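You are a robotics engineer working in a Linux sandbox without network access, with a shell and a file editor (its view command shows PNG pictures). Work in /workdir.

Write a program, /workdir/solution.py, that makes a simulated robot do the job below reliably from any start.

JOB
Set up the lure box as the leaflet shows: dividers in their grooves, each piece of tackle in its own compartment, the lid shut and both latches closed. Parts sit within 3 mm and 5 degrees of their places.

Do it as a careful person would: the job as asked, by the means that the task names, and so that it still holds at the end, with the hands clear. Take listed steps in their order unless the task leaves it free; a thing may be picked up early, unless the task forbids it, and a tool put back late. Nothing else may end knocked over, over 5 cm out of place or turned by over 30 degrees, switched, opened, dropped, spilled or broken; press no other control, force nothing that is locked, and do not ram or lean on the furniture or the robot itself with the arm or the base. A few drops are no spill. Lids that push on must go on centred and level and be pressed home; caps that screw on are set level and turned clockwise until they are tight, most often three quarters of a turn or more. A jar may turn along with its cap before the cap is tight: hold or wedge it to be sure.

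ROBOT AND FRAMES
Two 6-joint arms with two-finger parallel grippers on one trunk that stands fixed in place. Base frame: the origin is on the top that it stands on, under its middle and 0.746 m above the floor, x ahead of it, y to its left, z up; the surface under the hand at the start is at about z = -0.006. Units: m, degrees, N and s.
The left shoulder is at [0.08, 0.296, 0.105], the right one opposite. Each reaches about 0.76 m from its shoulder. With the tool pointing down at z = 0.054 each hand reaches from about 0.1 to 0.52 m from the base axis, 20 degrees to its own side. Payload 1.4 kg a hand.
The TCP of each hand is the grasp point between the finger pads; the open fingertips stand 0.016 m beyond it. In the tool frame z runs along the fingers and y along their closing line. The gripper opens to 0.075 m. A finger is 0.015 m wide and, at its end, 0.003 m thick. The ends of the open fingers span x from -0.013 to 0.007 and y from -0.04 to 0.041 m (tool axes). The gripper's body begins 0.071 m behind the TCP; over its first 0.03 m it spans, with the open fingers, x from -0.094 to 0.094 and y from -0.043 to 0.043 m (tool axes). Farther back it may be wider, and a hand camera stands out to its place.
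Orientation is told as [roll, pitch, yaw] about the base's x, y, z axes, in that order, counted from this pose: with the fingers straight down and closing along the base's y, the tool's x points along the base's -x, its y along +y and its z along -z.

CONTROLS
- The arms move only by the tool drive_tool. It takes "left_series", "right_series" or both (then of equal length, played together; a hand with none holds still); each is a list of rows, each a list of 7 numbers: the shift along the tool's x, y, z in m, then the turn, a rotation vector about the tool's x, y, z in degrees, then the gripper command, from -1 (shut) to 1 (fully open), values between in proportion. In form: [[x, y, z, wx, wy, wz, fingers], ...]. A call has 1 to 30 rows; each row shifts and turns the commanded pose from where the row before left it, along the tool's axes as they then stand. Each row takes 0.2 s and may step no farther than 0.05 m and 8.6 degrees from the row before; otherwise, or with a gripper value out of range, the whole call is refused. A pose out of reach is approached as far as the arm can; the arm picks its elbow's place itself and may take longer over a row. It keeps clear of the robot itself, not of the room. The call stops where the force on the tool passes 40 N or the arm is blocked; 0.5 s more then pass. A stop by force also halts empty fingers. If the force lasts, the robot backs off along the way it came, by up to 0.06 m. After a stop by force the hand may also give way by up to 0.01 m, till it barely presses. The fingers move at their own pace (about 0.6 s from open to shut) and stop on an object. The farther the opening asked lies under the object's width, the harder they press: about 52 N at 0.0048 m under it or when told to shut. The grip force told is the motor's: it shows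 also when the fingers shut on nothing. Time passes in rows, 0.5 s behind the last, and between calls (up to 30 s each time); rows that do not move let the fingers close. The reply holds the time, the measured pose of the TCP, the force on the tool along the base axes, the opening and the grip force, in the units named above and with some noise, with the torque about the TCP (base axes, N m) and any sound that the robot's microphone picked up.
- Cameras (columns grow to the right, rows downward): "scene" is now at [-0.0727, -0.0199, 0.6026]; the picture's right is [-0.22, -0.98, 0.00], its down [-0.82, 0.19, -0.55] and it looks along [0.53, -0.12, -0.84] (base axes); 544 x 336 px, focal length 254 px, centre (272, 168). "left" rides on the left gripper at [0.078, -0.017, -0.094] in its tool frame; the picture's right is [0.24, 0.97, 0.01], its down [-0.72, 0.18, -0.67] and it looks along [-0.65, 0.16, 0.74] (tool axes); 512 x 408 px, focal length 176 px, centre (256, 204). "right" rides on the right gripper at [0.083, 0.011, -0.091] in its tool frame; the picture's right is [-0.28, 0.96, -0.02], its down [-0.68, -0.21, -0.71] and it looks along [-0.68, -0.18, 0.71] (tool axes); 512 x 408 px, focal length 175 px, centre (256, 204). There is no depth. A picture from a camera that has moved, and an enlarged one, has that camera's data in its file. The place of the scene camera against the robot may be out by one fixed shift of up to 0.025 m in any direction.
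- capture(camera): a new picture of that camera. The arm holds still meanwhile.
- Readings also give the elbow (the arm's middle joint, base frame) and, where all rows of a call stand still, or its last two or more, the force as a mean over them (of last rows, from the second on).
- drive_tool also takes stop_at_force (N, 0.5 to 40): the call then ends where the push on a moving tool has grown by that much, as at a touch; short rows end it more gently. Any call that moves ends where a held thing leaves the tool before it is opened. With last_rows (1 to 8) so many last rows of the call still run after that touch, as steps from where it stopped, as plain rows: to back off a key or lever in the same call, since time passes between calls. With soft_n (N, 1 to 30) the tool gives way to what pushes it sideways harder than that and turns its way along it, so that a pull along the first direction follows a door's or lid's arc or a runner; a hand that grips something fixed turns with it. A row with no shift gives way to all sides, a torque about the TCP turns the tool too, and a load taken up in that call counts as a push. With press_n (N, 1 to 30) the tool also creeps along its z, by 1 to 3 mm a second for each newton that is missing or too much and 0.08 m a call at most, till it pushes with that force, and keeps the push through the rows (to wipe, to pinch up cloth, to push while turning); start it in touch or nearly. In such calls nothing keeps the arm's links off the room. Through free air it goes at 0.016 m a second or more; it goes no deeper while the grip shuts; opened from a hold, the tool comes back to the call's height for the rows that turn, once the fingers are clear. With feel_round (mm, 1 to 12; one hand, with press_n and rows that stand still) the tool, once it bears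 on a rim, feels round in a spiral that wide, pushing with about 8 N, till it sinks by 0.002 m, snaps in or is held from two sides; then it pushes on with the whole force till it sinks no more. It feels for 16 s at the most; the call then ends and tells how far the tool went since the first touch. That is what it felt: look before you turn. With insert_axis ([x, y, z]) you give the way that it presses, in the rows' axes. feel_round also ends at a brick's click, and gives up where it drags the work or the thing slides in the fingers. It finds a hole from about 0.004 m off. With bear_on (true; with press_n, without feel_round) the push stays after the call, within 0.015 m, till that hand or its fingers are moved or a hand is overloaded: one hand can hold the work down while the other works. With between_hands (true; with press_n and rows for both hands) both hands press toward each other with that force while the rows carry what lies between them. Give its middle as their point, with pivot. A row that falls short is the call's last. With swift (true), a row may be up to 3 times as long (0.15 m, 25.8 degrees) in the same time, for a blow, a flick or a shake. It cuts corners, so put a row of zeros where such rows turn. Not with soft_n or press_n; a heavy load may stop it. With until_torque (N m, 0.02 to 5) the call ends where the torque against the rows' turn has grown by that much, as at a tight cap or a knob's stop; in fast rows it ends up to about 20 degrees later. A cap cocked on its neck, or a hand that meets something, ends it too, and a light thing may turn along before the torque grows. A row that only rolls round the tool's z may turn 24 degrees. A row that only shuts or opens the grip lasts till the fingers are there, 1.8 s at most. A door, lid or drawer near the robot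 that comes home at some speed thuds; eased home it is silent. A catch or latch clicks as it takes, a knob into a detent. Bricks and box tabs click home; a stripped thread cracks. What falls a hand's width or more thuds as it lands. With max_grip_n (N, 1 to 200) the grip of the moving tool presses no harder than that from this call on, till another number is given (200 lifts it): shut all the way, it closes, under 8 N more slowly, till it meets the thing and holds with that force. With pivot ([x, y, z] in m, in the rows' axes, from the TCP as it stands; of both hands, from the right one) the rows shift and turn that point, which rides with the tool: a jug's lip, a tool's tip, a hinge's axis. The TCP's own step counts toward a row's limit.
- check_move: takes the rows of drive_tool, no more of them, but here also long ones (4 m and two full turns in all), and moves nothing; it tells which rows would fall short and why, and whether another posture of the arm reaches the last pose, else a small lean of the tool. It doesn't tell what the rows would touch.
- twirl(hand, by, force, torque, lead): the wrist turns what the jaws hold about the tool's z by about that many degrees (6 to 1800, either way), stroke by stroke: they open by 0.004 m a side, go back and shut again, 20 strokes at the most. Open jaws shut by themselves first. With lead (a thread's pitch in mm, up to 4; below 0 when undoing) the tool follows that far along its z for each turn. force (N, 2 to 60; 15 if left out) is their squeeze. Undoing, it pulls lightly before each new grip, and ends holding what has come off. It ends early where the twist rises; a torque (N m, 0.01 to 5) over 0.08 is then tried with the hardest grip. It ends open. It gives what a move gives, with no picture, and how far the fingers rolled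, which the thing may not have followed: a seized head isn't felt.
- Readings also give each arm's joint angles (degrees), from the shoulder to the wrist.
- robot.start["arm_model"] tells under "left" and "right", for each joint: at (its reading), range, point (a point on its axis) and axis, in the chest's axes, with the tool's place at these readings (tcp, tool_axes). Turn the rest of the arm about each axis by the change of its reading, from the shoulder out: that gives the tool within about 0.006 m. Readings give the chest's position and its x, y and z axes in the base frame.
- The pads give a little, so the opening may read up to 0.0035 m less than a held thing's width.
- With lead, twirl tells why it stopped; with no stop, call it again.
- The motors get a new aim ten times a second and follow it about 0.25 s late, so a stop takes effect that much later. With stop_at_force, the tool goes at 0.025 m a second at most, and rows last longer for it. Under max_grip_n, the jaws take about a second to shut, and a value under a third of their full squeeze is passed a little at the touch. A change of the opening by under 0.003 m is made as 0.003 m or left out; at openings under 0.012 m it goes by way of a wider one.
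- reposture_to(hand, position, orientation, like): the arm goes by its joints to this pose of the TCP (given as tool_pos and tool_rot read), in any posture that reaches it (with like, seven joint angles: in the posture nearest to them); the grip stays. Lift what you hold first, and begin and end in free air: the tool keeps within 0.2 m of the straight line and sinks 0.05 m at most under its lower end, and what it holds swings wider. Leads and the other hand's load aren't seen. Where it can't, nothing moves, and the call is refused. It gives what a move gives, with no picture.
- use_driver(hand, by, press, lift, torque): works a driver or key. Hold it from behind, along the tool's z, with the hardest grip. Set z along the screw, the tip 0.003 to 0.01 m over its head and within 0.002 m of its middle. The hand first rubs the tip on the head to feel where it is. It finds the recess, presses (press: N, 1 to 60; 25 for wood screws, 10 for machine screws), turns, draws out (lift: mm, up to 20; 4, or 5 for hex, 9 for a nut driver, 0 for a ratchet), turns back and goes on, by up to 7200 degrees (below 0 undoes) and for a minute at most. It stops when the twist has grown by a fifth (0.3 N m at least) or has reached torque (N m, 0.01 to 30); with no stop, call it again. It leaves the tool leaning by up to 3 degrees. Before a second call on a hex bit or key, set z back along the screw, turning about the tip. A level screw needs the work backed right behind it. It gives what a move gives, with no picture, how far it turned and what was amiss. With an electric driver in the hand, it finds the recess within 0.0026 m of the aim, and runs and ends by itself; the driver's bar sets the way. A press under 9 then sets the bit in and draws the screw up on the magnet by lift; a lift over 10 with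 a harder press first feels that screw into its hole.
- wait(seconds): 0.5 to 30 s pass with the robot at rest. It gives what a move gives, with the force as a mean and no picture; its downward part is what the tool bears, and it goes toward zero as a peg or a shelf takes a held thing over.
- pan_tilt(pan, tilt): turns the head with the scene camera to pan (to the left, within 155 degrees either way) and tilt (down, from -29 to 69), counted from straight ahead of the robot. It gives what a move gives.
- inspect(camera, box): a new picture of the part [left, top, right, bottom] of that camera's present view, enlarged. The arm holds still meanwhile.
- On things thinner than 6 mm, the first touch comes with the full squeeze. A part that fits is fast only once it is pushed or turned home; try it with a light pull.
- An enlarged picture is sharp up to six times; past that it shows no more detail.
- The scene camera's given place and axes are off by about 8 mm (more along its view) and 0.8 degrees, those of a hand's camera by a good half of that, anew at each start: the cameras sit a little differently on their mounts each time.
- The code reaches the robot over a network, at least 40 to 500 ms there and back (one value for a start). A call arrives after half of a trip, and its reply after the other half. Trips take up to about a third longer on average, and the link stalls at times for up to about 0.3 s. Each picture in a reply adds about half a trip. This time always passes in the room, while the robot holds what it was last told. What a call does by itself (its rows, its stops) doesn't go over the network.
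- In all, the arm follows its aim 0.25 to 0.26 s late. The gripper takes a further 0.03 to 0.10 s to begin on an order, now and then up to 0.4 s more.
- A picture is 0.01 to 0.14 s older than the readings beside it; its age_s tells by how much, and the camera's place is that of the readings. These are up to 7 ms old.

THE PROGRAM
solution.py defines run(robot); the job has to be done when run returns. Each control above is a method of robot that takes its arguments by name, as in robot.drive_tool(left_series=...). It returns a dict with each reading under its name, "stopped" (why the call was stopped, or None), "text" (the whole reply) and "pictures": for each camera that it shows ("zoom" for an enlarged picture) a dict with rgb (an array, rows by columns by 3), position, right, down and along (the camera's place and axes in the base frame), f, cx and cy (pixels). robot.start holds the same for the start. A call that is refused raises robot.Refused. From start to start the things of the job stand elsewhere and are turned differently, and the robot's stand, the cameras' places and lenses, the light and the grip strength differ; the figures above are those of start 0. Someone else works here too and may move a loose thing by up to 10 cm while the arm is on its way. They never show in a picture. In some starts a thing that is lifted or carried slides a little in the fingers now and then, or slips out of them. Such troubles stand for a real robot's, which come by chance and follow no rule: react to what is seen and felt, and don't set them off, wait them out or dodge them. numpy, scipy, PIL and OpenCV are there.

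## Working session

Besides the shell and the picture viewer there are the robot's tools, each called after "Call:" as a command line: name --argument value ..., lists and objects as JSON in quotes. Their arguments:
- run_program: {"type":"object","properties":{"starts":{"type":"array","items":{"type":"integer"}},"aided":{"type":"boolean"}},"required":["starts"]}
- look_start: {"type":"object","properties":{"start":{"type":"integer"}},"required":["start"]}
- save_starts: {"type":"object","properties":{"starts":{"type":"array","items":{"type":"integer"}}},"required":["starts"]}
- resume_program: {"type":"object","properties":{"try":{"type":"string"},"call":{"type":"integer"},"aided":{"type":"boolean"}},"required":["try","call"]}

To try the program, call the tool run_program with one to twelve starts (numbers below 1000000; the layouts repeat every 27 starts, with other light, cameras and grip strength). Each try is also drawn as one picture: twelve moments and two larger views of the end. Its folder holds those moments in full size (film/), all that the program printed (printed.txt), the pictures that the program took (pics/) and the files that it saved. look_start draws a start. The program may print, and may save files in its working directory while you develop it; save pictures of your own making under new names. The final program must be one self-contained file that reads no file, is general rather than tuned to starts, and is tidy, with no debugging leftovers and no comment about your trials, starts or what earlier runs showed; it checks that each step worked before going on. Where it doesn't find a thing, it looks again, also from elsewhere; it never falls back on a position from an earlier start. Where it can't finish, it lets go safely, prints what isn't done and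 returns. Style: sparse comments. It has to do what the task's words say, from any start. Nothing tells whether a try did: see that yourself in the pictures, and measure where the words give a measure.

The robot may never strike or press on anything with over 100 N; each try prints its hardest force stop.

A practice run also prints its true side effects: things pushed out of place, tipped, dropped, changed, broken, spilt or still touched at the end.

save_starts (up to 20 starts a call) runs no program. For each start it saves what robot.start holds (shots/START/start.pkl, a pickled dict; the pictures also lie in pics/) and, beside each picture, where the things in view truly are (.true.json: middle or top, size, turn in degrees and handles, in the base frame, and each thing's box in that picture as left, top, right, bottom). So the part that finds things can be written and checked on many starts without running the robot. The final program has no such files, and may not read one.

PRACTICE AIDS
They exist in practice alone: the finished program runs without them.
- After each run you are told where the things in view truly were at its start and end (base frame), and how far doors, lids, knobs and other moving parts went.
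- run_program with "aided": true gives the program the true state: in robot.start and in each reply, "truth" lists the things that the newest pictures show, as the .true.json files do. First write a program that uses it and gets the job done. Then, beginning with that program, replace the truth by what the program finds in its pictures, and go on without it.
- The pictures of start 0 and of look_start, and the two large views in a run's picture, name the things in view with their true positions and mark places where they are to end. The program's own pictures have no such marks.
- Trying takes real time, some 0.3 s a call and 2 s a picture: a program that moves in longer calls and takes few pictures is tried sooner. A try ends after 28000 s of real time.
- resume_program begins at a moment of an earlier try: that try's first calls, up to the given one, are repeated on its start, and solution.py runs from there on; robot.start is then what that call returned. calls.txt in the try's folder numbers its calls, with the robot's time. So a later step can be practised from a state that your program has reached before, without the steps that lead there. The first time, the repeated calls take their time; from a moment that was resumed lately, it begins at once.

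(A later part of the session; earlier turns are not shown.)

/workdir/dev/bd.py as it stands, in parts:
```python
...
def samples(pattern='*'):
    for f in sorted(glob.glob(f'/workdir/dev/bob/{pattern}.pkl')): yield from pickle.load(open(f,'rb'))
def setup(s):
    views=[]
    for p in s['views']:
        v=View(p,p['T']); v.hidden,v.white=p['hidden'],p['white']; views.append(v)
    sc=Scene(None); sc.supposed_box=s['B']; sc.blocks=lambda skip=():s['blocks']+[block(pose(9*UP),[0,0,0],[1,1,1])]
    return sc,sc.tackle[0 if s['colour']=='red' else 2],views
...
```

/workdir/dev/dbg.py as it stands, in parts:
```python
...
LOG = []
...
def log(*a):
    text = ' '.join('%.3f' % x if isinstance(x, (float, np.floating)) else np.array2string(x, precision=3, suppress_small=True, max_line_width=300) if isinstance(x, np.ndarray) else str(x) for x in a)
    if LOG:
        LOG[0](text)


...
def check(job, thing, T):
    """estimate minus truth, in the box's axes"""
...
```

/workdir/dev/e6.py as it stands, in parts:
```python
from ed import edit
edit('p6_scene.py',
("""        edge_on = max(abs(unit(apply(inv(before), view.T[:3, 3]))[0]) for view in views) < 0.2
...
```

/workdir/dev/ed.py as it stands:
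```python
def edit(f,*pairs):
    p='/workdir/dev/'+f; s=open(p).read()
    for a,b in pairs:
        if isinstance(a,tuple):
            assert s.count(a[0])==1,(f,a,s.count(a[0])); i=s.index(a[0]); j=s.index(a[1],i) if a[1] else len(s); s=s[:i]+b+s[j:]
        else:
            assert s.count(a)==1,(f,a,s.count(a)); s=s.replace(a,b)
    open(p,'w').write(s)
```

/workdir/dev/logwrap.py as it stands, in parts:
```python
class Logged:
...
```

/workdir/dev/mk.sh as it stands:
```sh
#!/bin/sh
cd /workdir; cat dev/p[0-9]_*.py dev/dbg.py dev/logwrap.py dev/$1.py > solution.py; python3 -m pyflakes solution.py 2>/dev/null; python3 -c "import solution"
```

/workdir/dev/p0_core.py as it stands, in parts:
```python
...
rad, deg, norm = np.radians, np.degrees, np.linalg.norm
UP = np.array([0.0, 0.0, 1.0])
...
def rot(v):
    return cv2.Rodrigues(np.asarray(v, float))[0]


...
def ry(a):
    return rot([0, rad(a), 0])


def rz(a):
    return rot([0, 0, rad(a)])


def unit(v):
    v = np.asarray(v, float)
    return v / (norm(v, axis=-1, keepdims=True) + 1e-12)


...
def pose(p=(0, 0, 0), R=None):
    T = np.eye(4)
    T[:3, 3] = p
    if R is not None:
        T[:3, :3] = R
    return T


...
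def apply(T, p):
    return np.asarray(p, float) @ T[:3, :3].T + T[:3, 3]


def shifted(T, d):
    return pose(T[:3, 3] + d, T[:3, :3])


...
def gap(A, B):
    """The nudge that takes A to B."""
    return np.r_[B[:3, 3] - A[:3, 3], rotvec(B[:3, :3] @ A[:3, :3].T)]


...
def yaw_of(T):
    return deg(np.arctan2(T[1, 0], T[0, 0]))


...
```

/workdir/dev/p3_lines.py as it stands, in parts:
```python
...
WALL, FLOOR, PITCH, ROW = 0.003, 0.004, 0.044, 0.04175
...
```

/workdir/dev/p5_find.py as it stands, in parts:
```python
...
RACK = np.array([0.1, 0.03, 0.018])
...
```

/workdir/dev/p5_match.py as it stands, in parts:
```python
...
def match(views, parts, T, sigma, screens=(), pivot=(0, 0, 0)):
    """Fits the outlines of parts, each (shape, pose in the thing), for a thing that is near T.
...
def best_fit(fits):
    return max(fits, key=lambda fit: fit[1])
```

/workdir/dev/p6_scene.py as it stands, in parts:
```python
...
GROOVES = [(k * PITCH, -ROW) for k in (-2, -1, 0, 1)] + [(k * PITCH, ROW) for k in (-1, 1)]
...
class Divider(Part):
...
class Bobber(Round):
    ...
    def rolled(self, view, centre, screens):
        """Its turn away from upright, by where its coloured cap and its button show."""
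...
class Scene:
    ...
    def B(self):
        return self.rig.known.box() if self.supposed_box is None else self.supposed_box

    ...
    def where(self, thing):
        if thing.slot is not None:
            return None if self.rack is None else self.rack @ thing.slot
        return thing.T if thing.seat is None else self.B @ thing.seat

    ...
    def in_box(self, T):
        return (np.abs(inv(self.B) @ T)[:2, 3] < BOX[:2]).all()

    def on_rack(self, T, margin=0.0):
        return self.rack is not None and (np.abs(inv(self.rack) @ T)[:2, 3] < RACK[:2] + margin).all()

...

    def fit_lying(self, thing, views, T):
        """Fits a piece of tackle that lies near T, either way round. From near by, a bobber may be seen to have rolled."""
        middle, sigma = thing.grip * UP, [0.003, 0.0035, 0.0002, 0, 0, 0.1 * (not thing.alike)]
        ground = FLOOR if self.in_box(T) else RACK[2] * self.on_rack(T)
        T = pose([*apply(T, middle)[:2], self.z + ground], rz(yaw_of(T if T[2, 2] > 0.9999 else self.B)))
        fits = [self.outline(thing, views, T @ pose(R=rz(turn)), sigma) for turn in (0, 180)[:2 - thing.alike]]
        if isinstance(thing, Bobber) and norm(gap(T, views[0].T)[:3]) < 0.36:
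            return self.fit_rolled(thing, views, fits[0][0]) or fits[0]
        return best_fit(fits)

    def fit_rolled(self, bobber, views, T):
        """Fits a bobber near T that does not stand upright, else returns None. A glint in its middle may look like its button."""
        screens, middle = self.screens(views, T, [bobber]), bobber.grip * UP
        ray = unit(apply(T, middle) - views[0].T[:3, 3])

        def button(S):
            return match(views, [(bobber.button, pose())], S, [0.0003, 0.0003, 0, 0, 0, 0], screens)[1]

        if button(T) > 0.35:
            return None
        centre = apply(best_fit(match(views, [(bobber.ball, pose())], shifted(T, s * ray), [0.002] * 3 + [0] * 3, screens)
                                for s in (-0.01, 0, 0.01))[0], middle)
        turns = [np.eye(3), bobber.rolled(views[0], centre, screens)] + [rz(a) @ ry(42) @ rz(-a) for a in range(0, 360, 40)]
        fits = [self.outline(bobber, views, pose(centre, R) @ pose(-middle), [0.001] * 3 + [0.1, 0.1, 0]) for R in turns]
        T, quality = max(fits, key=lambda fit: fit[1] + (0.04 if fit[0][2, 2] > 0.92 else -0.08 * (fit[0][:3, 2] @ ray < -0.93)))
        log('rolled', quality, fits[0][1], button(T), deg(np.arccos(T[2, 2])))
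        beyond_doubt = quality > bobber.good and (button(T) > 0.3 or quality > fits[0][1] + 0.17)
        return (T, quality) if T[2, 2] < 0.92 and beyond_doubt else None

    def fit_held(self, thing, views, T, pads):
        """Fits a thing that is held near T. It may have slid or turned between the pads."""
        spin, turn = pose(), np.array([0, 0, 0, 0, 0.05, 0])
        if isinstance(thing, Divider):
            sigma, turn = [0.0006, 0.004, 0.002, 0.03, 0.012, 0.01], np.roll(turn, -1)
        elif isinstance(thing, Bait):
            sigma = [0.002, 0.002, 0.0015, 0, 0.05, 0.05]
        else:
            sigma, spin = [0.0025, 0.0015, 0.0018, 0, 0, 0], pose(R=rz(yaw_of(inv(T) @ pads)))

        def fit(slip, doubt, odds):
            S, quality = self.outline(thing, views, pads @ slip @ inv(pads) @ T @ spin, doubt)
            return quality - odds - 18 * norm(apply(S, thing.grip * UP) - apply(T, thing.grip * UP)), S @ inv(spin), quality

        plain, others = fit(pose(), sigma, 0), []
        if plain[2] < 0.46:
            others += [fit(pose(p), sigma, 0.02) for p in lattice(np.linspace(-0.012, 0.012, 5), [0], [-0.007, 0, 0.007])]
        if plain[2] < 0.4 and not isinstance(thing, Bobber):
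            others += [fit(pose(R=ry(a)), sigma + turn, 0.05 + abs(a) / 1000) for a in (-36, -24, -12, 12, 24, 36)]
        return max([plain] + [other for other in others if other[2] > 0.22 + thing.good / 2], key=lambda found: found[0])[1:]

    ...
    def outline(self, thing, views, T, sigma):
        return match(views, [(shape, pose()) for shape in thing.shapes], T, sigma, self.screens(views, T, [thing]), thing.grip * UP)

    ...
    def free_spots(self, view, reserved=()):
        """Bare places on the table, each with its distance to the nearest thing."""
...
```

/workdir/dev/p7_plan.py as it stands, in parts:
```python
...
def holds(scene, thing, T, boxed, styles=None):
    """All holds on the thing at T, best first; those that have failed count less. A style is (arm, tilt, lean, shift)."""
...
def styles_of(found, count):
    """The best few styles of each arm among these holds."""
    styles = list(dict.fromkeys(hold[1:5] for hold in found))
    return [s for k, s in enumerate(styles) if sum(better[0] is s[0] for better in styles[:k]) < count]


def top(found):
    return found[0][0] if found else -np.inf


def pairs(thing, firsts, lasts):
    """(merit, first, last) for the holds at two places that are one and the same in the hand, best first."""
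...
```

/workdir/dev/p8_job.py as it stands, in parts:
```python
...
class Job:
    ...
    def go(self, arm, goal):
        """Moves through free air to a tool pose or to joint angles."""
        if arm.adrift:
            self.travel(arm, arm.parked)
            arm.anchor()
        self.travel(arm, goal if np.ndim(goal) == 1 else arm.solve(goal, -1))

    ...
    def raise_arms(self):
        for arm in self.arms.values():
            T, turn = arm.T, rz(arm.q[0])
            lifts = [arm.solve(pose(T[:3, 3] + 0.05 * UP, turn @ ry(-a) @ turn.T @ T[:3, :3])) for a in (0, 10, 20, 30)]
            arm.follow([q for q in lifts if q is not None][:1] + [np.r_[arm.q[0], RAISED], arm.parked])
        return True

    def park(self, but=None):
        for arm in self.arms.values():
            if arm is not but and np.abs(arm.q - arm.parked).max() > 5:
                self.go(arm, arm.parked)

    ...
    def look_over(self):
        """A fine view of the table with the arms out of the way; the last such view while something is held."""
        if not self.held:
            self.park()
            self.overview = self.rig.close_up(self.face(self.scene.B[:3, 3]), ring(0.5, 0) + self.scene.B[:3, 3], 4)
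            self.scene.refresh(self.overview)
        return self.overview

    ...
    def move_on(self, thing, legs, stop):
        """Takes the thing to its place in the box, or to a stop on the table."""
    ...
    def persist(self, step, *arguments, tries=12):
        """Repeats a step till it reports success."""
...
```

View /tmp/a.png

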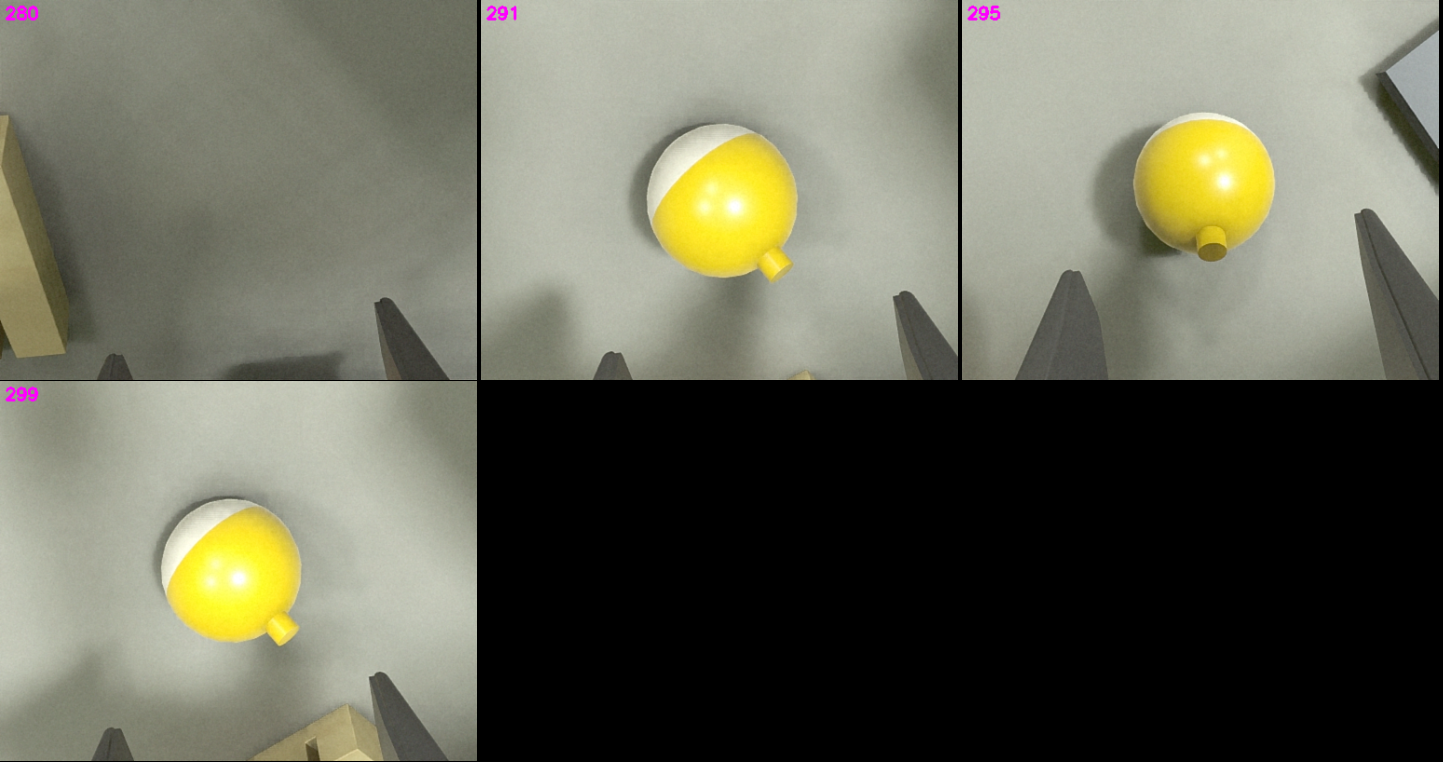

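```bash
cd /workdir/dev; cat p5_match.py; cat bb.py; cat bd.py
```

```text
# ---------------------------------------------------------------- matching outlines

class Shape:
    """Points along the edges of a convex solid. Its tint names a layer that is stronger inside than around it."""

    def __init__(self, points, tint=None):
        self.points, self.tint, hull, rows = points, tint, ConvexHull(points), []
        for i, k in np.argwhere(hull.neighbors > np.arange(len(hull.neighbors))[:, None]):
            faces = hull.equations[[i, hull.neighbors[i, k]], :3]
            a, b = points[np.delete(hull.simplices[i], k)]
            if faces[0] @ faces[1] < 0.9999:
                n = max(1, int((75 if len(points) < 20 else 35) * np.sqrt(norm(b - a))))
                rows += [[a + (b - a) * (j + 0.5) / n, unit(b - a), *faces] for j in range(n)]
        self.edges = np.array(rows)

    def seen(self, view, T, screens):
        """The edge points that the view shows, and what each asks of the edge field."""
        P, along, one, other = self.edges.transpose(1, 0, 2)
        sight = unit(apply(inv(T), view.T[:3, 3]) - P)
        facing = (sight * one).sum(1) > 0, (sight * other).sum(1) > 0
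        rim = facing[0] != facing[1]
        keep = rim | (facing[0] & ((one * other).sum(1) < 0.92))
        W = apply(T, P[keep])
        keep[keep] = view.shows(np.clip(view.project(W), -9, 9999), 2) & ~behind(W + 0.003 * unit(view.T[:3, 3] - W), view.T[:3, 3], screens)
        out = np.cross(along, sight)[keep]
        out *= np.sign((out * (one + other)[keep]).sum(1))[:, None]
        x, y = unit((out @ T[:3, :3].T @ view.T[:3, :3])[:, :2]).T
        share = rim[keep] * (0.6 if self.tint else 0.0)
        weight = norm(out, axis=1) * np.where(rim[keep], 1, 0.6)
        return P[keep], np.c_[(1 - share) * (x * x - y * y), (1 - share) * 2 * x * y, -share * x, -share * y] * weight[:, None], weight.sum()


def edge_field(view, tint, blur):
    """For each pixel, the direction of the edges near it (as a doubled angle) and the slope of a layer."""
    def slope(image):
        return [cv2.Sobel(image, -1, 1 - k, k) / 8 for k in (0, 1)]

    if (tint, 0) not in view.layers:
        x, y = slope(view.logs)
        power = (x * x + y * y).mean(2)
        total = power + 6 * np.median(power) + 0.006 ** 2 + 0.25 * cv2.dilate(power, np.ones((5, 5)))
        # Under a wide blur, smooth shading would outweigh the edges.
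        shading = 6 * cv2.morphologyEx(power, cv2.MORPH_OPEN, np.ones((9, 9)))
        u, v = slope(layer(view, tint or 'light'))
        steep = cv2.dilate(np.hypot(u, v), np.ones((5, 5))) + 0.04
        view.layers[tint, 0] = [np.dstack([1.25 * (x * x - y * y).mean(2) / t, 2.5 * (x * y).mean(2) / t, u / steep, v / steep])
                                for t in (total, total + shading)]
    if (tint, blur) not in view.layers:
        view.layers[tint, blur] = cv2.GaussianBlur(view.layers[tint, 0][blur > 2], (0, 0), blur) * np.float32(np.hypot(1, blur / 1.3))
    return view.layers[tint, blur]


def match(views, parts, T, sigma, screens=(), pivot=(0, 0, 0)):
    """Fits the outlines of parts, each (shape, pose in the thing), for a thing that is near T.

    sigma is the doubt about T: shifts along and turns about its own axes at the pivot.
    Returns the pose and how well the edges agree (up to 1).
    """
    rng, sigma, P0 = np.random.default_rng(0), np.asarray(sigma, float), pose(pivot)
    mean, cov = np.zeros(6), np.eye(6) * 1.7
    span = np.vstack([corners(block(T @ at, s.points.min(0), s.points.max(0))) for s, at in parts])
    views = [view.cropped(np.c_[span, np.full(len(span), 0.012 + 3 * sigma[:3].max())]) for view in views]
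    for count in [320] + [160] * 21 + [1]:
        X = mean + rng.normal(size=(count, 6)) @ np.linalg.cholesky(cov).T * (np.arange(count) > 0)[:, None]
        poses = np.tile(np.eye(4), (count, 1, 1))
        poses[:, :3, 3], poses[:, :3, :3] = (X * sigma)[:, :3], Rotation.from_rotvec((X * sigma)[:, 3:]).as_matrix()
        poses = T @ P0 @ poses @ inv(P0)
        hiding = list(screens) + [block(poses[0] @ at, s.points.min(0), s.points.max(0)) for s, at in parts if len(s.points) < 20]
        value, quality = -(X * X).sum(1) / 2, []
        for view in views:
            M, got, most = np.float32(inv(view.T) @ poses), 0.0, 1e-6
            for shape, at in parts:
                P, wanted, weight = shape.seen(view, poses[0] @ at, hiding if len(parts) > 1 else screens)
                if len(P):
                    uv = view.pixels(np.float32(apply(at, P)) @ M[:, :3, :3].transpose(0, 2, 1) + M[:, None, :3, 3])
                    blur = 2 ** int(np.clip(np.log2(0.5 * np.median(norm(uv.std(0), axis=1)) + 1e-6), 0, 4))
                    got, most = got + (sample(edge_field(view, shape.tint, blur), uv) * wanted).sum((1, 2)), most + weight
            value = value + 40 * got / max(most, 40)
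            quality += [got[0] / most] if most > 15 else []
        best = X[np.argsort(-value)[:20]]
        cov = 0.35 * cov + 0.6 * (best - mean).T @ (best - mean) / len(best)
        mean = np.average(best, axis=0, weights=1 / np.arange(3, 3 + len(best)))
    return poses[0], np.mean(quality or [0.0])


def best_fit(fits):
    return max(fits, key=lambda fit: fit[1])
"""bb.py kinds [jitter mm] [pitch]: present bobber fits on the stored samples"""
from bv import *
kinds=sys.argv[1]; jit=float((sys.argv[2:]or[0])[0]); pitch=float((sys.argv[3:]or[0])[0])
def one(s):
    sc,th,views=setup(s); rng=np.random.default_rng(s['call']); T=s['T']
    if s['kind']=='held':
        P=s['pads']; T=P@pose(rng.uniform(-1,1,3)*[jit,0,jit*.6]/1e3,ry(pitch*rng.uniform(-1,1)))@inv(P)@T
        T,q=sc.fit_held(th,views,T,P)
    else:
        T,q=sc.fit_lying(th,views,shifted(T,rng.uniform(-1,1,3)*[jit,jit,0]/1e3))
        if s['kind']=='lying' and q>th.fair: T=sc.fit_depth(th,views[0],T,q)
    e=(apply(T,.017*UP)-s['true'])*1e3; ray=unit(s['true']-views[0].T[:3,3]); tilt=deg(np.arccos(min(1,T[2,2])))
    bad=abs(tilt-s['tilt'])>(9 if s['tilt']<20 else 15) or q<.3 or norm(e)>(12 if s['kind']=='lying' else 4.5) and s['tilt']<20
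    return s['kind'],s['tilt'],q,e@ray,norm(np.cross(e,ray)),tilt,bad and (s['run'][:3]+'_'+s['run'][9:],s['call'],crop(s,size=240,draw=[(T,(0,255,0))]))
if __name__=='__main__':
    from multiprocessing import Pool
    with Pool(2) as P: R=list(P.imap(one,(s for s in samples() if s["kind"][0] in kinds and norm(s["true"]-s["T"][:3,3])<.027 and not (s['run']=='041_start302' and s['call']>500))))
    for k in sorted({r[0] for r in R}):
        A=np.array([r[2:6] for r in R if r[0]==k and r[1]<4]); print(k,len(A),'q',np.percentile(A[:,0],[0,5,50]).round(2),'along %.2f sd %.2f'%(A[:,1].mean(),A[:,1].std()),'across',np.percentile(A[:,2],[50,95]).round(1),'bad',sum(bool(r[6]) for r in R if r[0]==k))
    B=[r for r in R if r[6]]
    for r in B[:18]: print(*r[6][:2],r[0],'true tilt %d q %.2f along %.1f across %.1f tilt %.0f'%r[1:6])
    if B: save([r[6][2] for r in B[:18]],6)
"""bd.py run... : stores the inputs of the bobber fits in /workdir/dev/bob/RUN.pkl"""
from snap import *
import re,glob
class Got(Exception): pass
def one(run):
    res=[]
    def grab(kind):
        def f(sc,th,views,T,pads=None):
            if 'bobber' not in th.name: raise Got
            s=check(job,th,T); m=re.search(r'\[([^]]*)\].*tilt (\d+)',s)
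            if m:
                e=np.array(m[1].split(),float)/1e3; true=apply(T,[0,0,.017])-sc.B[:3,:3]@e
                vs=[]
                for v in views:
                    c=v.cropped(np.array([[*apply(T,[0,0,.017]),.045]]))
                    vs.append(dict(rgb=c.rgb.clip(0,255).round().astype('u1'),f=c.f,cx=c.c[0]+.5,cy=c.c[1]+.5,T=c.T,hidden=c.hidden.copy(),white=c.white))
                res.append(dict(run=run,call=job.rig.robot.i,kind='seat' if kind=='lying' and sc.in_box(T) else kind,colour=th.mark,views=vs,T=T,pads=pads,blocks=sc.screens(views,T,[th]),B=sc.B,true=true,tilt=int(m[2])))
            raise Got
        return f
    lib.Scene.fit_lying,lib.Scene.fit_held,lib.Scene.refresh=grab('lying'),grab('held'),lambda *a,**k:None
    for meth in ('sight_held','sight'):
        for i,job,(th,*a) in snaps(run,meth):
            if 'bobber' in th.name and sum(r['kind']==('held' if meth!='sight' else 'seat' if th.seat is not None else 'lying') for r in res)<7:
                try: getattr(job,meth)(th,*a)
                except (Got,Trouble,Replay.End,KeyError,TypeError,AssertionError,AttributeError) as e: pass
    pickle.dump(res,open(f'bob/{run}.pkl','wb')); return len(res)
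def samples(pattern='*'):
    for f in sorted(glob.glob(f'/workdir/dev/bob/{pattern}.pkl')): yield from pickle.load(open(f,'rb'))
def setup(s):
    views=[]
    for p in s['views']:
        v=View(p,p['T']); v.hidden,v.white=p['hidden'],p['white']; views.append(v)
    sc=Scene(None); sc.supposed_box=s['B']; sc.blocks=lambda skip=():s['blocks']+[block(pose(9*UP),[0,0,0],[1,1,1])]
    return sc,sc.tackle[0 if s['colour']=='red' else 2],views
if __name__=='__main__':
    from multiprocessing import Pool
    os.makedirs('bob',exist_ok=True)
    with Pool(2,maxtasksperchild=1) as P: print(P.map(one,sys.argv[1:],1))
```

```bash
cd /workdir/dev; ls r*.py; cat r10.py; tail -n 30 r1[2-9].py; (time python3 bd.py 042_start426 042_start307) 2>&1 | tail -5
```

```text
r10.py
r11.py
r12.py
r13.py
r2.py
r3.py
r4.py
r5.py
r6.py
r7.py
r8.py
r9.py
rd.py
rp.py


JOB, plain_run = [], run


def run(robot):
    import time; t0=time.time()
    robot = Logged(robot) if type(robot).__name__!='Replay' else robot
    try:
        plain_run(robot); job=JOB[0]
        job.rig.close_up(job.face(job.scene.B[:3,3]),job.box_outline())
    except Exception as e:
        if type(e).__name__=='End': raise
        import traceback; log(traceback.format_exc()); print(traceback.format_exc()[-400:])
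    print('END',round(time.time()-t0),round(time.process_time()),__import__('resource').getrusage(0).ru_maxrss//1000)
==> r12.py <==


def run(robot):
    robot = Logged(robot); job=Job(robot); sc=job.scene
    job.raise_arms(); job.survey(); B=sc.B
    job.slide('box',[(c,T) for c,T in poses_around(B,0.1,0.025,(0,)) if c>0.07],lambda t:10)
    print(local(B,sc.B)); job.park()

==> r13.py <==
        if k == 1: robot.drive_tool(right_series=[[0.005, 0.004, 0, 2, 0, 3, 1]])
        if k < 2:
            a = Rotation.from_matrix(arm.command[:3, :3] @ DOWN.T).as_euler('xyz', degrees=True)
            r = job.rig.call('reposture_to', hand='right', position=arm.command[:3, 3].tolist(), orientation=a.tolist(), like=job.rig.reply['right_joint angles'])
            print([l for l in r['text'].split('\n') if not re.match('left|right_|chest|head', l)])
            res('rep'); arm.send([], rest=3); res('still')
    job.park()
    rng, out, t0 = np.random.default_rng(0), [], time.time()
    while time.time() - t0 < 700:
        arm = job.arms[('right', 'left')[len(out) % 2]]
        w = rng.choice([0.0, 0.03, 0.045, 0.075]); arm.opening = w
        space = Space(arm, [block(pose(9 * UP), [0, 0, 0], [1, 1, 1])], -0.006, w, dip=0.0); space.stand = pose()
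        while True:
            T = pose(rng.uniform([-0.15, -0.55, 0.005], [0.3, 0.55, 0.12]), rz(rng.uniform(0, 360)) @ rx(rng.normal() * 10) @ DOWN @ ry(rng.uniform(-45, 30)))
            q = ik(arm.side, T)
            if q is None or (q < Q_LOW + 2).any() or (q > Q_HIGH - 2).any() or q[2] < 25: continue
            room, own = space.gaps(q)
            if room < 0 or not -0.015 < own < -0.005: continue
            for _ in range(20):
                a = ik(arm.side, shifted(T, 0.06 * unit(rng.normal(size=3) * [1, 1, .5] + [0, 0, .3])))
                if a is not None and (a > Q_LOW + 2).all() and (a < Q_HIGH - 2).all() and a[2] > 25 and space.gaps(a)[1] > 0.03: break
            else: continue
            way = space.route(arm.aim, a, 0.03)
            if way: break
        P = np.array(way); s = np.r_[0, np.cumsum(np.abs(np.diff(P, axis=0)).max(1))]
        qs = [np.array([np.interp(t, s, c) for c in P.T]) for t in np.linspace(0, s[-1], 15)[1:]] + list(np.linspace(a, q, 17)[1:])
        try: text = robot.check_move(**arm.rows([fk(arm.side, x) for x in qs])[0])['text']
        except robot.Refused as e: text = 'REFUSED ' + str(e)
        out.append((arm.side, w, qs, text))
    pickle.dump(out, open('guard.pkl', 'wb')); print(len(out))
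[9, 16]

real	2m48.903s
user	4m27.586s
sys	0m1.742s
```

```bash
cd /workdir/dev; python3 - <<'E'
from ed import edit
edit('p6_scene.py',
(("    def fit_lying(self","    def fit_held("),'''    def fit_lying(self, thing, views, T):
        """Fits a piece of tackle that lies near T, either way round. From near by, a bobber may be seen to have rolled."""
        middle, sigma = thing.grip * UP, [0.003, 0.0035, 0.0002, 0, 0, 0.1 * (not thing.alike)]
        ground = FLOOR if self.in_box(T) else RACK[2] * self.on_rack(T)
        level = pose([*apply(T, middle)[:2], self.z + ground], rz(yaw_of(T if T[2, 2] > 0.9999 else self.B)))
        fits = [self.outline(thing, views, level @ pose(R=rz(turn)), sigma) for turn in (0, 180)[:2 - thing.alike]]
        if isinstance(thing, Bobber) and norm(gap(T, views[0].T)[:3]) < 0.36:
            return self.fit_rolled(thing, views, fits[0][0], T[:3, :3]) or fits[0]
        return best_fit(fits)

    def fit_rolled(self, bobber, views, T, before):
        """Fits a bobber near T that does not stand upright, else returns None. A glint on it may look like its button.

        One that lies on its side is told as tipped only by what a hand can undo in one go.
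        """
        screens, middle, stood = self.screens(views, T, [bobber]), bobber.grip * UP, before[2, 2] > 0.92
        ray = unit(apply(T, middle) - views[0].T[:3, 3])

        def button(S):
            return match(views, [(bobber.button, pose())], S, [0.0003, 0.0003, 0, 0, 0, 0], screens)[1]

        def fit(R, doubt):
            return self.outline(bobber, views, pose(centre, R) @ pose(-middle), [0.001] * 3 + [doubt, doubt, 0])

        if stood and button(T) > 0.35:
            return None
        centre = apply(best_fit(match(views, [(bobber.ball, pose())], shifted(T, s * ray), [0.002] * 3 + [0] * 3, screens)
                                for s in (-0.01, 0, 0.01))[0], middle)
        turns = [before, bobber.rolled(views[0], centre, screens)] + [rz(a) @ ry(42) @ rz(-a) for a in range(0, 360, 40)]
        fits, upright = [(T, 0.0)] + [(S, q) for S, q in (fit(R, 0.1) for R in turns) if S[2, 2] < 0.92], fit(np.eye(3), 0.015)[1]
        T, quality = max(fits, key=lambda found: found[1] - 0.08 * (found[0][:3, 2] @ ray < -0.93))
        gain, excess = quality - upright - 0.08 * (T[:3, 2] @ ray < -0.93) + 0.12 * (not stood), np.arccos(T[2, 2]) - rad(65)
        log('rolled', quality, upright, button(T), deg(np.arccos(T[2, 2])))
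        if quality < bobber.good or gain < (0.04 if button(T) > 0.3 else 0.17):
            return None
        return pose(apply(T, middle), rot(max(excess, 0) * unit(np.cross(T[:3, 2], UP))) @ T[:3, :3]) @ pose(-middle), quality

'''))
E
sed -i "s/bad=abs(tilt-s\['tilt'\])/bad=abs(tilt-min(65,s['tilt']))/" bb.py; time python3 bb.py ls
```

```text
lying 154 q [0.35 0.46 0.66] along 0.52 sd 1.60 across [1.8 5.5] bad 2
seat 166 q [0.45 0.47 0.57] along 0.40 sd 0.60 across [0.9 1.9] bad 0
034_223 346 lying true tilt 0 q 0.47 along 4.9 across 11.3 tilt 0
038_225 588 lying true tilt 0 q 0.46 along 6.1 across 12.3 tilt 0
real	1m25.802s
user	2m40.756s
sys	0m8.173s
```

```bash
cd /workdir/dev; cat > k24.py <<'E'
from bv import *
out=[]; lib.LOG[:]=[out.append]
for s in samples():
    if s['tilt']>15 and s['kind']!='held':
        sc,th,views=setup(s); c=apply(s['T'],th.grip*UP)
        for T in [s['T']]*int(s['T'][2,2]<.92)+[pose(c-th.grip*UP)]:
            out.clear(); T1,q=sc.fit_lying(th,views,T); print(s['run'],s['call'],s['kind'],s['tilt'],'prior %.0f'%deg(np.arccos(min(1,T[2,2]))),'-> %.0f'%deg(np.arccos(min(1,T1[2,2]))),out, int(norm(s["true"]-s["T"][:3,3])*1e3))
E
python3 k24.py
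```

```text
037_start242 445 lying 41 prior 0 -> 42 ['rolled 0.586 0.437 0.352 42.325'] 20
037_start242 478 seat 42 prior 0 -> 43 ['rolled 0.544 0.332 0.312 43.313'] 16
040_start302 388 seat 42 prior 0 -> 37 ['rolled 0.811 0.486 0.860 36.647'] 20
040_start302 400 seat 42 prior 0 -> 38 ['rolled 0.811 0.444 0.884 37.866'] 16
040_start302 412 seat 42 prior 43 -> 42 ['rolled 0.583 0.468 0.493 42.308'] 16
040_start302 412 seat 42 prior 0 -> 42 ['rolled 0.582 0.469 0.493 42.190'] 16
040_start302 424 seat 42 prior 42 -> 42 ['rolled 0.582 0.486 0.496 41.969'] 16
040_start302 424 seat 42 prior 0 -> 42 ['rolled 0.582 0.486 0.500 41.851'] 16
040_start304 360 lying 107 prior 0 -> 42 ['rolled 0.382 0.150 0.527 41.607'] 32
040_start304 472 lying 107 prior 0 -> 37 ['rolled 0.592 0.473 0.591 36.509'] 32
040_start304 558 lying 107 prior 0 -> 0 ['rolled 0.054 0.003 0.122 45.526'] 32
040_start304 645 lying 107 prior 0 -> 0 ['rolled 0.065 0.055 0.027 42.042'] 32
041_start302 330 lying 107 prior 0 -> 0 ['rolled 0.191 0.172 0.203 41.544'] 56
041_start302 412 lying 107 prior 0 -> 0 ['rolled 0.141 0.117 0.153 42.006'] 56
041_start302 494 lying 107 prior 0 -> 0 ['rolled 0.175 0.150 0.173 37.788'] 56
041_start302 574 lying 107 prior 0 -> 0 ['rolled 0.148 0.115 0.152 39.182'] 56
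041_start302 656 lying 107 prior 0 -> 0 ['rolled 0.186 0.166 0.177 39.602'] 56
041_start302 770 lying 107 prior 0 -> 0 ['rolled 0.052 0.055 0.226 37.754'] 56
041_start302 852 lying 107 prior 0 -> 0 ['rolled 0.048 0.057 0.049 37.045'] 56
041_start307 361 lying 42 prior 0 -> 43 ['rolled 0.681 0.531 0.567 42.940'] 17
041_start307 384 seat 42 prior 0 -> 41 ['rolled 0.532 0.338 0.422 41.360'] 16
041_start307 387 seat 42 prior 0 -> 42 ['rolled 0.557 0.355 0.442 41.961'] 16
041_start307 402 seat 42 prior 0 -> 43 ['rolled 0.616 0.271 0.000 43.444'] 16
042_start426 280 lying 41 prior 0 -> 0 ['rolled 0.023 0.021 0.009 40.574'] 91
042_start426 291 lying 41 prior 41 -> 42 ['rolled 0.626 0.496 0.535 41.610'] 16
042_start426 291 lying 41 prior 0 -> 42 ['rolled 0.627 0.496 0.537 41.595'] 16
042_start426 295 lying 41 prior 42 -> 42 ['rolled 0.688 0.473 0.682 41.855'] 16
042_start426 295 lying 41 prior 0 -> 42 ['rolled 0.687 0.472 0.681 41.841'] 16
042_start426 299 lying 41 prior 0 -> 42 ['rolled 0.640 0.550 0.482 41.791'] 17
042_start426 303 lying 41 prior 42 -> 42 ['rolled 0.687 0.479 0.671 41.632'] 17
042_start426 303 lying 41 prior 0 -> 42 ['rolled 0.693 0.479 0.671 41.624'] 17
```

```bash
cd /workdir/dev; cat > r14.py <<'E'


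JOB = []


def run(robot):
    robot = Logged(robot) if type(robot).__name__!='Replay' else robot
    job = Job(robot); sc = job.scene; JOB.append(job)
    job.raise_arms(); job.persist(job.survey); rng = np.random.default_rng(int(abs(sc.B[0, 3]) * 1e6))
    for g in GROOVES:
        d = Divider(0); d.slot = None; d.seat = d.place = pose([*g, FLOOR]); sc.dividers.append(d)
    for th in (sc.tackle[0], sc.tackle[2]):
        try:
            log('== tip', th.name)
            P, room = sc.free_spots(job.look_over()); P = P[np.argsort(abs(norm(P - th.T[:3, 3], axis=1) - 0.075))]
            for _ in range(4):
                firsts = holds(sc, th, th.T, False, [(job.arms['right'], t, 0, 0) for t in (40, -42)]); T0 = th.T; legs = None
                for p in P[:60] if firsts else []:
                    S = pose(p + th.grip * UP + 0.002 * UP, rz(rng.uniform(0, 360)) @ ry(82)) @ pose(-th.grip * UP)
                    legs = pairs(th, firsts, holds(sc, th, S, False, styles_of(firsts, 4)))
                    if top(legs) > 2: break
                if not legs: print('cannot tip', th.name); break
                try: job.move_on(th, legs, S); th.T = T0; break
                except Trouble as e: log('TROUBLE', e)
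            job.park(); log('== stow', th.name)
            if legs: job.persist(job.stow, th); print(th.name, check(job, th, sc.where(th)))
        except Trouble as e: log('FAILED', e); print('FAILED', th.name, e)
        if job.held: break
E
./mk.sh r14
```

```text
(no output)
```

Call:
run_program --starts '[423,424,426,420]' --aided true

```text
start 423: the program ran to its end; ended at 597 s after 292 calls; force stops 0; side effects: none; picture: runs/043_start423/film.png
truly, at the start (base frame, m): lure box middle [0.322, -0.122, 0.019], turned -31.0 degrees; divider middle [0.44, -0.276, 0.022], turned -32.0 degrees; divider middle [0.469, -0.294, 0.022], turned -32.0 degrees; divider middle [0.498, -0.312, 0.022], turned -32.0 degrees; divider middle [0.527, -0.33, 0.022], turned -32.0 degrees; divider middle [0.556, -0.348, 0.022], turned -32.0 degrees; divider middle [0.588, -0.357, 0.022], turned -32.0 degrees; round bobber middle [0.577, -0.271, 0.014], turned -55.0 degrees; split shot tub middle [0.153, -0.18, 0.011], turned -27.0 degrees; round bobber middle [0.507, -0.202, 0.014], turned -48.0 degrees; swivel tub middle [0.561, -0.191, 0.011], turned 6.0 degrees; leader spool middle [0.461, -0.468, 0.006], turned -102.0 degrees; small crankbait middle [0.158, 0.064, 0.006], turned 6.0 degrees; small crankbait middle [0.06, -0.109, 0.006], turned -95.0 degrees; small crankbait middle [0.198, 0.121, 0.006], turned -41.0 degrees; right lure box latch middle [0.334, -0.249, 0.025], turned to 70.0 degrees (shut 0.0, open 70.0)
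truly, at the end (base frame, m): lure box middle [0.322, -0.122, 0.019], turned -31.0 degrees; divider middle [0.44, -0.276, 0.022], turned -32.0 degrees; divider middle [0.469, -0.294, 0.022], turned -32.0 degrees; divider middle [0.498, -0.312, 0.022], turned -32.0 degrees; divider middle [0.527, -0.33, 0.022], turned -32.0 degrees; divider middle [0.556, -0.348, 0.022], turned -32.0 degrees; divider middle [0.588, -0.357, 0.022], turned -32.0 degrees; round bobber middle [0.382, -0.379, 0.012], turned -156.0 degrees; split shot tub middle [0.153, -0.18, 0.011], turned -27.0 degrees; round bobber middle [0.284, -0.145, 0.018], turned -106.0 degrees; leader spool middle [0.461, -0.468, 0.006], turned -102.0 degrees; small crankbait middle [0.158, 0.064, 0.006], turned 6.0 degrees; small crankbait middle [0.06, -0.109, 0.006], turned -95.0 degrees; small crankbait middle [0.198, 0.121, 0.006], turned -41.0 degrees; left lure box latch middle [0.205, -0.172, 0.025], turned to 70.0 degrees (shut 0.0, open 70.0); right lure box latch middle [0.334, -0.249, 0.025], turned to 70.0 degrees (shut 0.0, open 70.0)
truly, parts that move: right lure box latch turns from 0 (shut) to 70 (open) degrees: 70 at the start, 70 to 70 on the way, 70 at the end; lure box lid turns from 0 (shut) to 130 (open) degrees: 130 at the start, 130 to 130 on the way, 130 at the end; left lure box latch turns from 0 (shut) to 70 (open) degrees: 70 at the start, 70 to 70 on the way, 70 at the end
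FAILED red bobber the red bobber is not where it was
yellow bobber est-truth [ 0.3 -0.   0. ] yaw 0.0 tilt 0

start 424: the program ran to its end; ended at 572 s after 296 calls; force stops 0; side effects: none; picture: runs/043_start424/film.png
truly, at the start (base frame, m): lure box middle [0.402, -0.096, 0.016], turned -41.0 degrees; divider middle [0.352, -0.399, 0.019], turned -14.0 degrees; divider middle [0.385, -0.407, 0.019], turned -14.0 degrees; divider middle [0.418, -0.416, 0.019], turned -14.0 degrees; divider middle [0.451, -0.425, 0.019], turned -14.0 degrees; divider middle [0.484, -0.433, 0.019], turned -14.0 degrees; divider middle [0.517, -0.441, 0.019], turned -14.0 degrees; round bobber middle [0.241, -0.28, 0.01], turned 146.0 degrees; split shot tub middle [0.583, -0.297, 0.007], turned 122.0 degrees; round bobber middle [0.246, -0.217, 0.01], turned 85.0 degrees; swivel tub middle [0.106, -0.151, 0.007], turned 3.0 degrees; leader spool middle [0.575, -0.367, 0.002], turned 2.0 degrees; small crankbait middle [0.129, 0.009, 0.002], turned -36.0 degrees; small crankbait middle [0.23, -0.156, 0.002], turned 16.0 degrees; small crankbait middle [0.221, 0.0, 0.002], turned -74.0 degrees; right lure box latch middle [0.392, -0.223, 0.022], turned to 70.0 degrees (shut 0.0, open 70.0)
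truly, at the end (base frame, m): lure box middle [0.402, -0.096, 0.016], turned -41.0 degrees; divider middle [0.352, -0.399, 0.019], turned -14.0 degrees; divider middle [0.385, -0.407, 0.019], turned -14.0 degrees; divider middle [0.418, -0.416, 0.019], turned -14.0 degrees; divider middle [0.451, -0.425, 0.019], turned -14.0 degrees; divider middle [0.484, -0.433, 0.019], turned -14.0 degrees; divider middle [0.517, -0.441, 0.019], turned -14.0 degrees; round bobber middle [0.245, -0.419, 0.009], turned 169.0 degrees; split shot tub middle [0.583, -0.297, 0.007], turned 122.0 degrees; round bobber middle [0.36, -0.11, 0.014], turned -68.0 degrees; swivel tub middle [0.106, -0.151, 0.007], turned 3.0 degrees; leader spool middle [0.575, -0.367, 0.002], turned 2.0 degrees; small crankbait middle [0.129, 0.009, 0.002], turned -36.0 degrees; small crankbait middle [0.23, -0.156, 0.002], turned 16.0 degrees; small crankbait middle [0.221, 0.0, 0.002], turned -74.0 degrees; left lure box latch middle [0.278, -0.125, 0.022], turned to 70.0 degrees (shut 0.0, open 70.0)
truly, parts that move: right lure box latch turns from 0 (shut) to 70 (open) degrees: 70 at the start, 70 to 70 on the way, 70 at the end; lure box lid turns from 0 (shut) to 130 (open) degrees: 130 at the start, 130 to 130 on the way, 130 at the end; left lure box latch turns from 0 (shut) to 70 (open) degrees: 70 at the start, 70 to 70 on the way, 70 at the end
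FAILED red bobber the red bobber is not where it was
yellow bobber est-truth [0.3 0.3 0. ] yaw 0.0 tilt 0

start 426: the program ran to its end; ended at 383 s after 241 calls; force stops 0; side effects: none; picture: runs/043_start426/film.png
truly, at the start (base frame, m): lure box middle [0.294, -0.147, 0.014], turned -54.0 degrees; divider middle [0.252, -0.384, 0.017], turned -54.0 degrees; divider middle [0.272, -0.411, 0.017], turned -54.0 degrees; divider middle [0.292, -0.439, 0.017], turned -54.0 degrees; divider middle [0.312, -0.467, 0.017], turned -54.0 degrees; divider middle [0.331, -0.494, 0.017], turned -54.0 degrees; divider middle [0.351, -0.522, 0.017], turned -54.0 degrees; round bobber middle [0.441, -0.255, 0.009], turned 104.0 degrees; split shot tub middle [0.478, -0.527, 0.006], turned -98.0 degrees; round bobber middle [0.202, -0.338, 0.009], turned -139.0 degrees; swivel tub middle [0.468, -0.41, 0.006], turned 105.0 degrees; leader spool middle [0.146, -0.208, 0.001], turned 175.0 degrees; small crankbait middle [0.336, 0.04, 0.001], turned -35.0 degrees; small crankbait middle [0.146, 0.035, 0.001], turned -51.0 degrees; small crankbait middle [0.064, 0.126, 0.001], turned -43.0 degrees; divider block middle [0.301, -0.452, 0.001], turned -54.0 degrees
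truly, at the end (base frame, m): lure box middle [0.293, -0.147, 0.014], turned -54.0 degrees; divider middle [0.252, -0.384, 0.017], turned -54.0 degrees; divider middle [0.272, -0.411, 0.017], turned -54.0 degrees; divider middle [0.292, -0.439, 0.017], turned -54.0 degrees; divider middle [0.312, -0.467, 0.017], turned -54.0 degrees; divider middle [0.331, -0.494, 0.017], turned -54.0 degrees; divider middle [0.351, -0.522, 0.017], turned -54.0 degrees; round bobber middle [0.199, -0.083, 0.012], turned 28.0 degrees; split shot tub middle [0.478, -0.527, 0.006], turned -98.0 degrees; round bobber middle [0.418, -0.645, 0.007], turned -6.0 degrees; swivel tub middle [0.468, -0.41, 0.006], turned 105.0 degrees; leader spool middle [0.146, -0.208, 0.001], turned 175.0 degrees; small crankbait middle [0.336, 0.04, 0.001], turned -35.0 degrees; small crankbait middle [0.146, 0.035, 0.001], turned -51.0 degrees; small crankbait middle [0.064, 0.126, 0.001], turned -43.0 degrees; divider block middle [0.301, -0.452, 0.001], turned -54.0 degrees
truly, parts that move: right lure box latch turns from 0 (shut) to 70 (open) degrees: 70 at the start, 70 to 70 on the way, 70 at the end; lure box lid turns from 0 (shut) to 130 (open) degrees: 130 at the start, 130 to 130 on the way, 130 at the end; left lure box latch turns from 0 (shut) to 70 (open) degrees: 70 at the start, 70 to 70 on the way, 70 at the end
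red bobber est-truth [-3.3 -0.5  1. ] yaw 0.0 tilt 74
FAILED yellow bobber the yellow bobber is not where it was

start 420: the program ran to its end; ended at 431 s after 253 calls; force stops 0; side effects: none; picture: runs/043_start420/film.png
truly, at the start (base frame, m): lure box middle [0.332, -0.118, 0.022], turned -38.0 degrees; divider middle [0.422, -0.283, 0.025], turned -31.0 degrees; divider middle [0.451, -0.3, 0.025], turned -31.0 degrees; divider middle [0.48, -0.318, 0.025], turned -31.0 degrees; divider middle [0.509, -0.336, 0.025], turned -31.0 degrees; divider middle [0.538, -0.353, 0.025], turned -31.0 degrees; divider middle [0.567, -0.371, 0.025], turned -31.0 degrees; round bobber middle [0.223, -0.231, 0.016], turned -156.0 degrees; split shot tub middle [0.127, 0.075, 0.013], turned -57.0 degrees; round bobber middle [0.147, -0.239, 0.016], turned -139.0 degrees; swivel tub middle [0.537, -0.235, 0.013], turned -10.0 degrees; leader spool middle [0.427, -0.527, 0.008], turned 37.0 degrees; small crankbait middle [0.361, 0.073, 0.008], turned 115.0 degrees; small crankbait middle [0.175, 0.166, 0.008], turned -122.0 degrees; small crankbait middle [0.091, -0.15, 0.008], turned -87.0 degrees; right lure box latch middle [0.329, -0.245, 0.028], turned to 70.0 degrees (shut 0.0, open 70.0)
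truly, at the end (base frame, m): lure box middle [0.332, -0.118, 0.022], turned -38.0 degrees; divider middle [0.422, -0.283, 0.025], turned -31.0 degrees; divider middle [0.451, -0.3, 0.025], turned -31.0 degrees; divider middle [0.48, -0.318, 0.025], turned -31.0 degrees; divider middle [0.509, -0.336, 0.025], turned -31.0 degrees; divider middle [0.538, -0.353, 0.025], turned -31.0 degrees; divider middle [0.567, -0.371, 0.025], turned -31.0 degrees; round bobber middle [0.22, -0.082, 0.02], turned -107.0 degrees; split shot tub middle [0.127, 0.075, 0.013], turned -57.0 degrees; round bobber middle [0.219, -0.283, 0.015], turned -9.0 degrees; swivel tub middle [0.537, -0.235, 0.013], turned -10.0 degrees; small crankbait middle [0.361, 0.073, 0.008], turned 115.0 degrees; small crankbait middle [0.175, 0.166, 0.008], turned -122.0 degrees; small crankbait middle [0.091, -0.15, 0.008], turned -87.0 degrees; right lure box latch middle [0.329, -0.245, 0.028], turned to 70.0 degrees (shut 0.0, open 70.0); left lure box latch middle [0.21, -0.153, 0.028], turned to 70.0 degrees (shut 0.0, open 70.0)
truly, parts that move: right lure box latch turns from 0 (shut) to 70 (open) degrees: 70 at the start, 70 to 70 on the way, 70 at the end; lure box lid turns from 0 (shut) to 130 (open) degrees: 130 at the start, 130 to 130 on the way, 130 at the end; left lure box latch turns from 0 (shut) to 70 (open) degrees: 70 at the start, 70 to 70 on the way, 70 at the end
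red bobber est-truth [-0.9  1.3  0.1] yaw 0.0 tilt 0
FAILED yellow bobber the yellow bobber is not where it was
```

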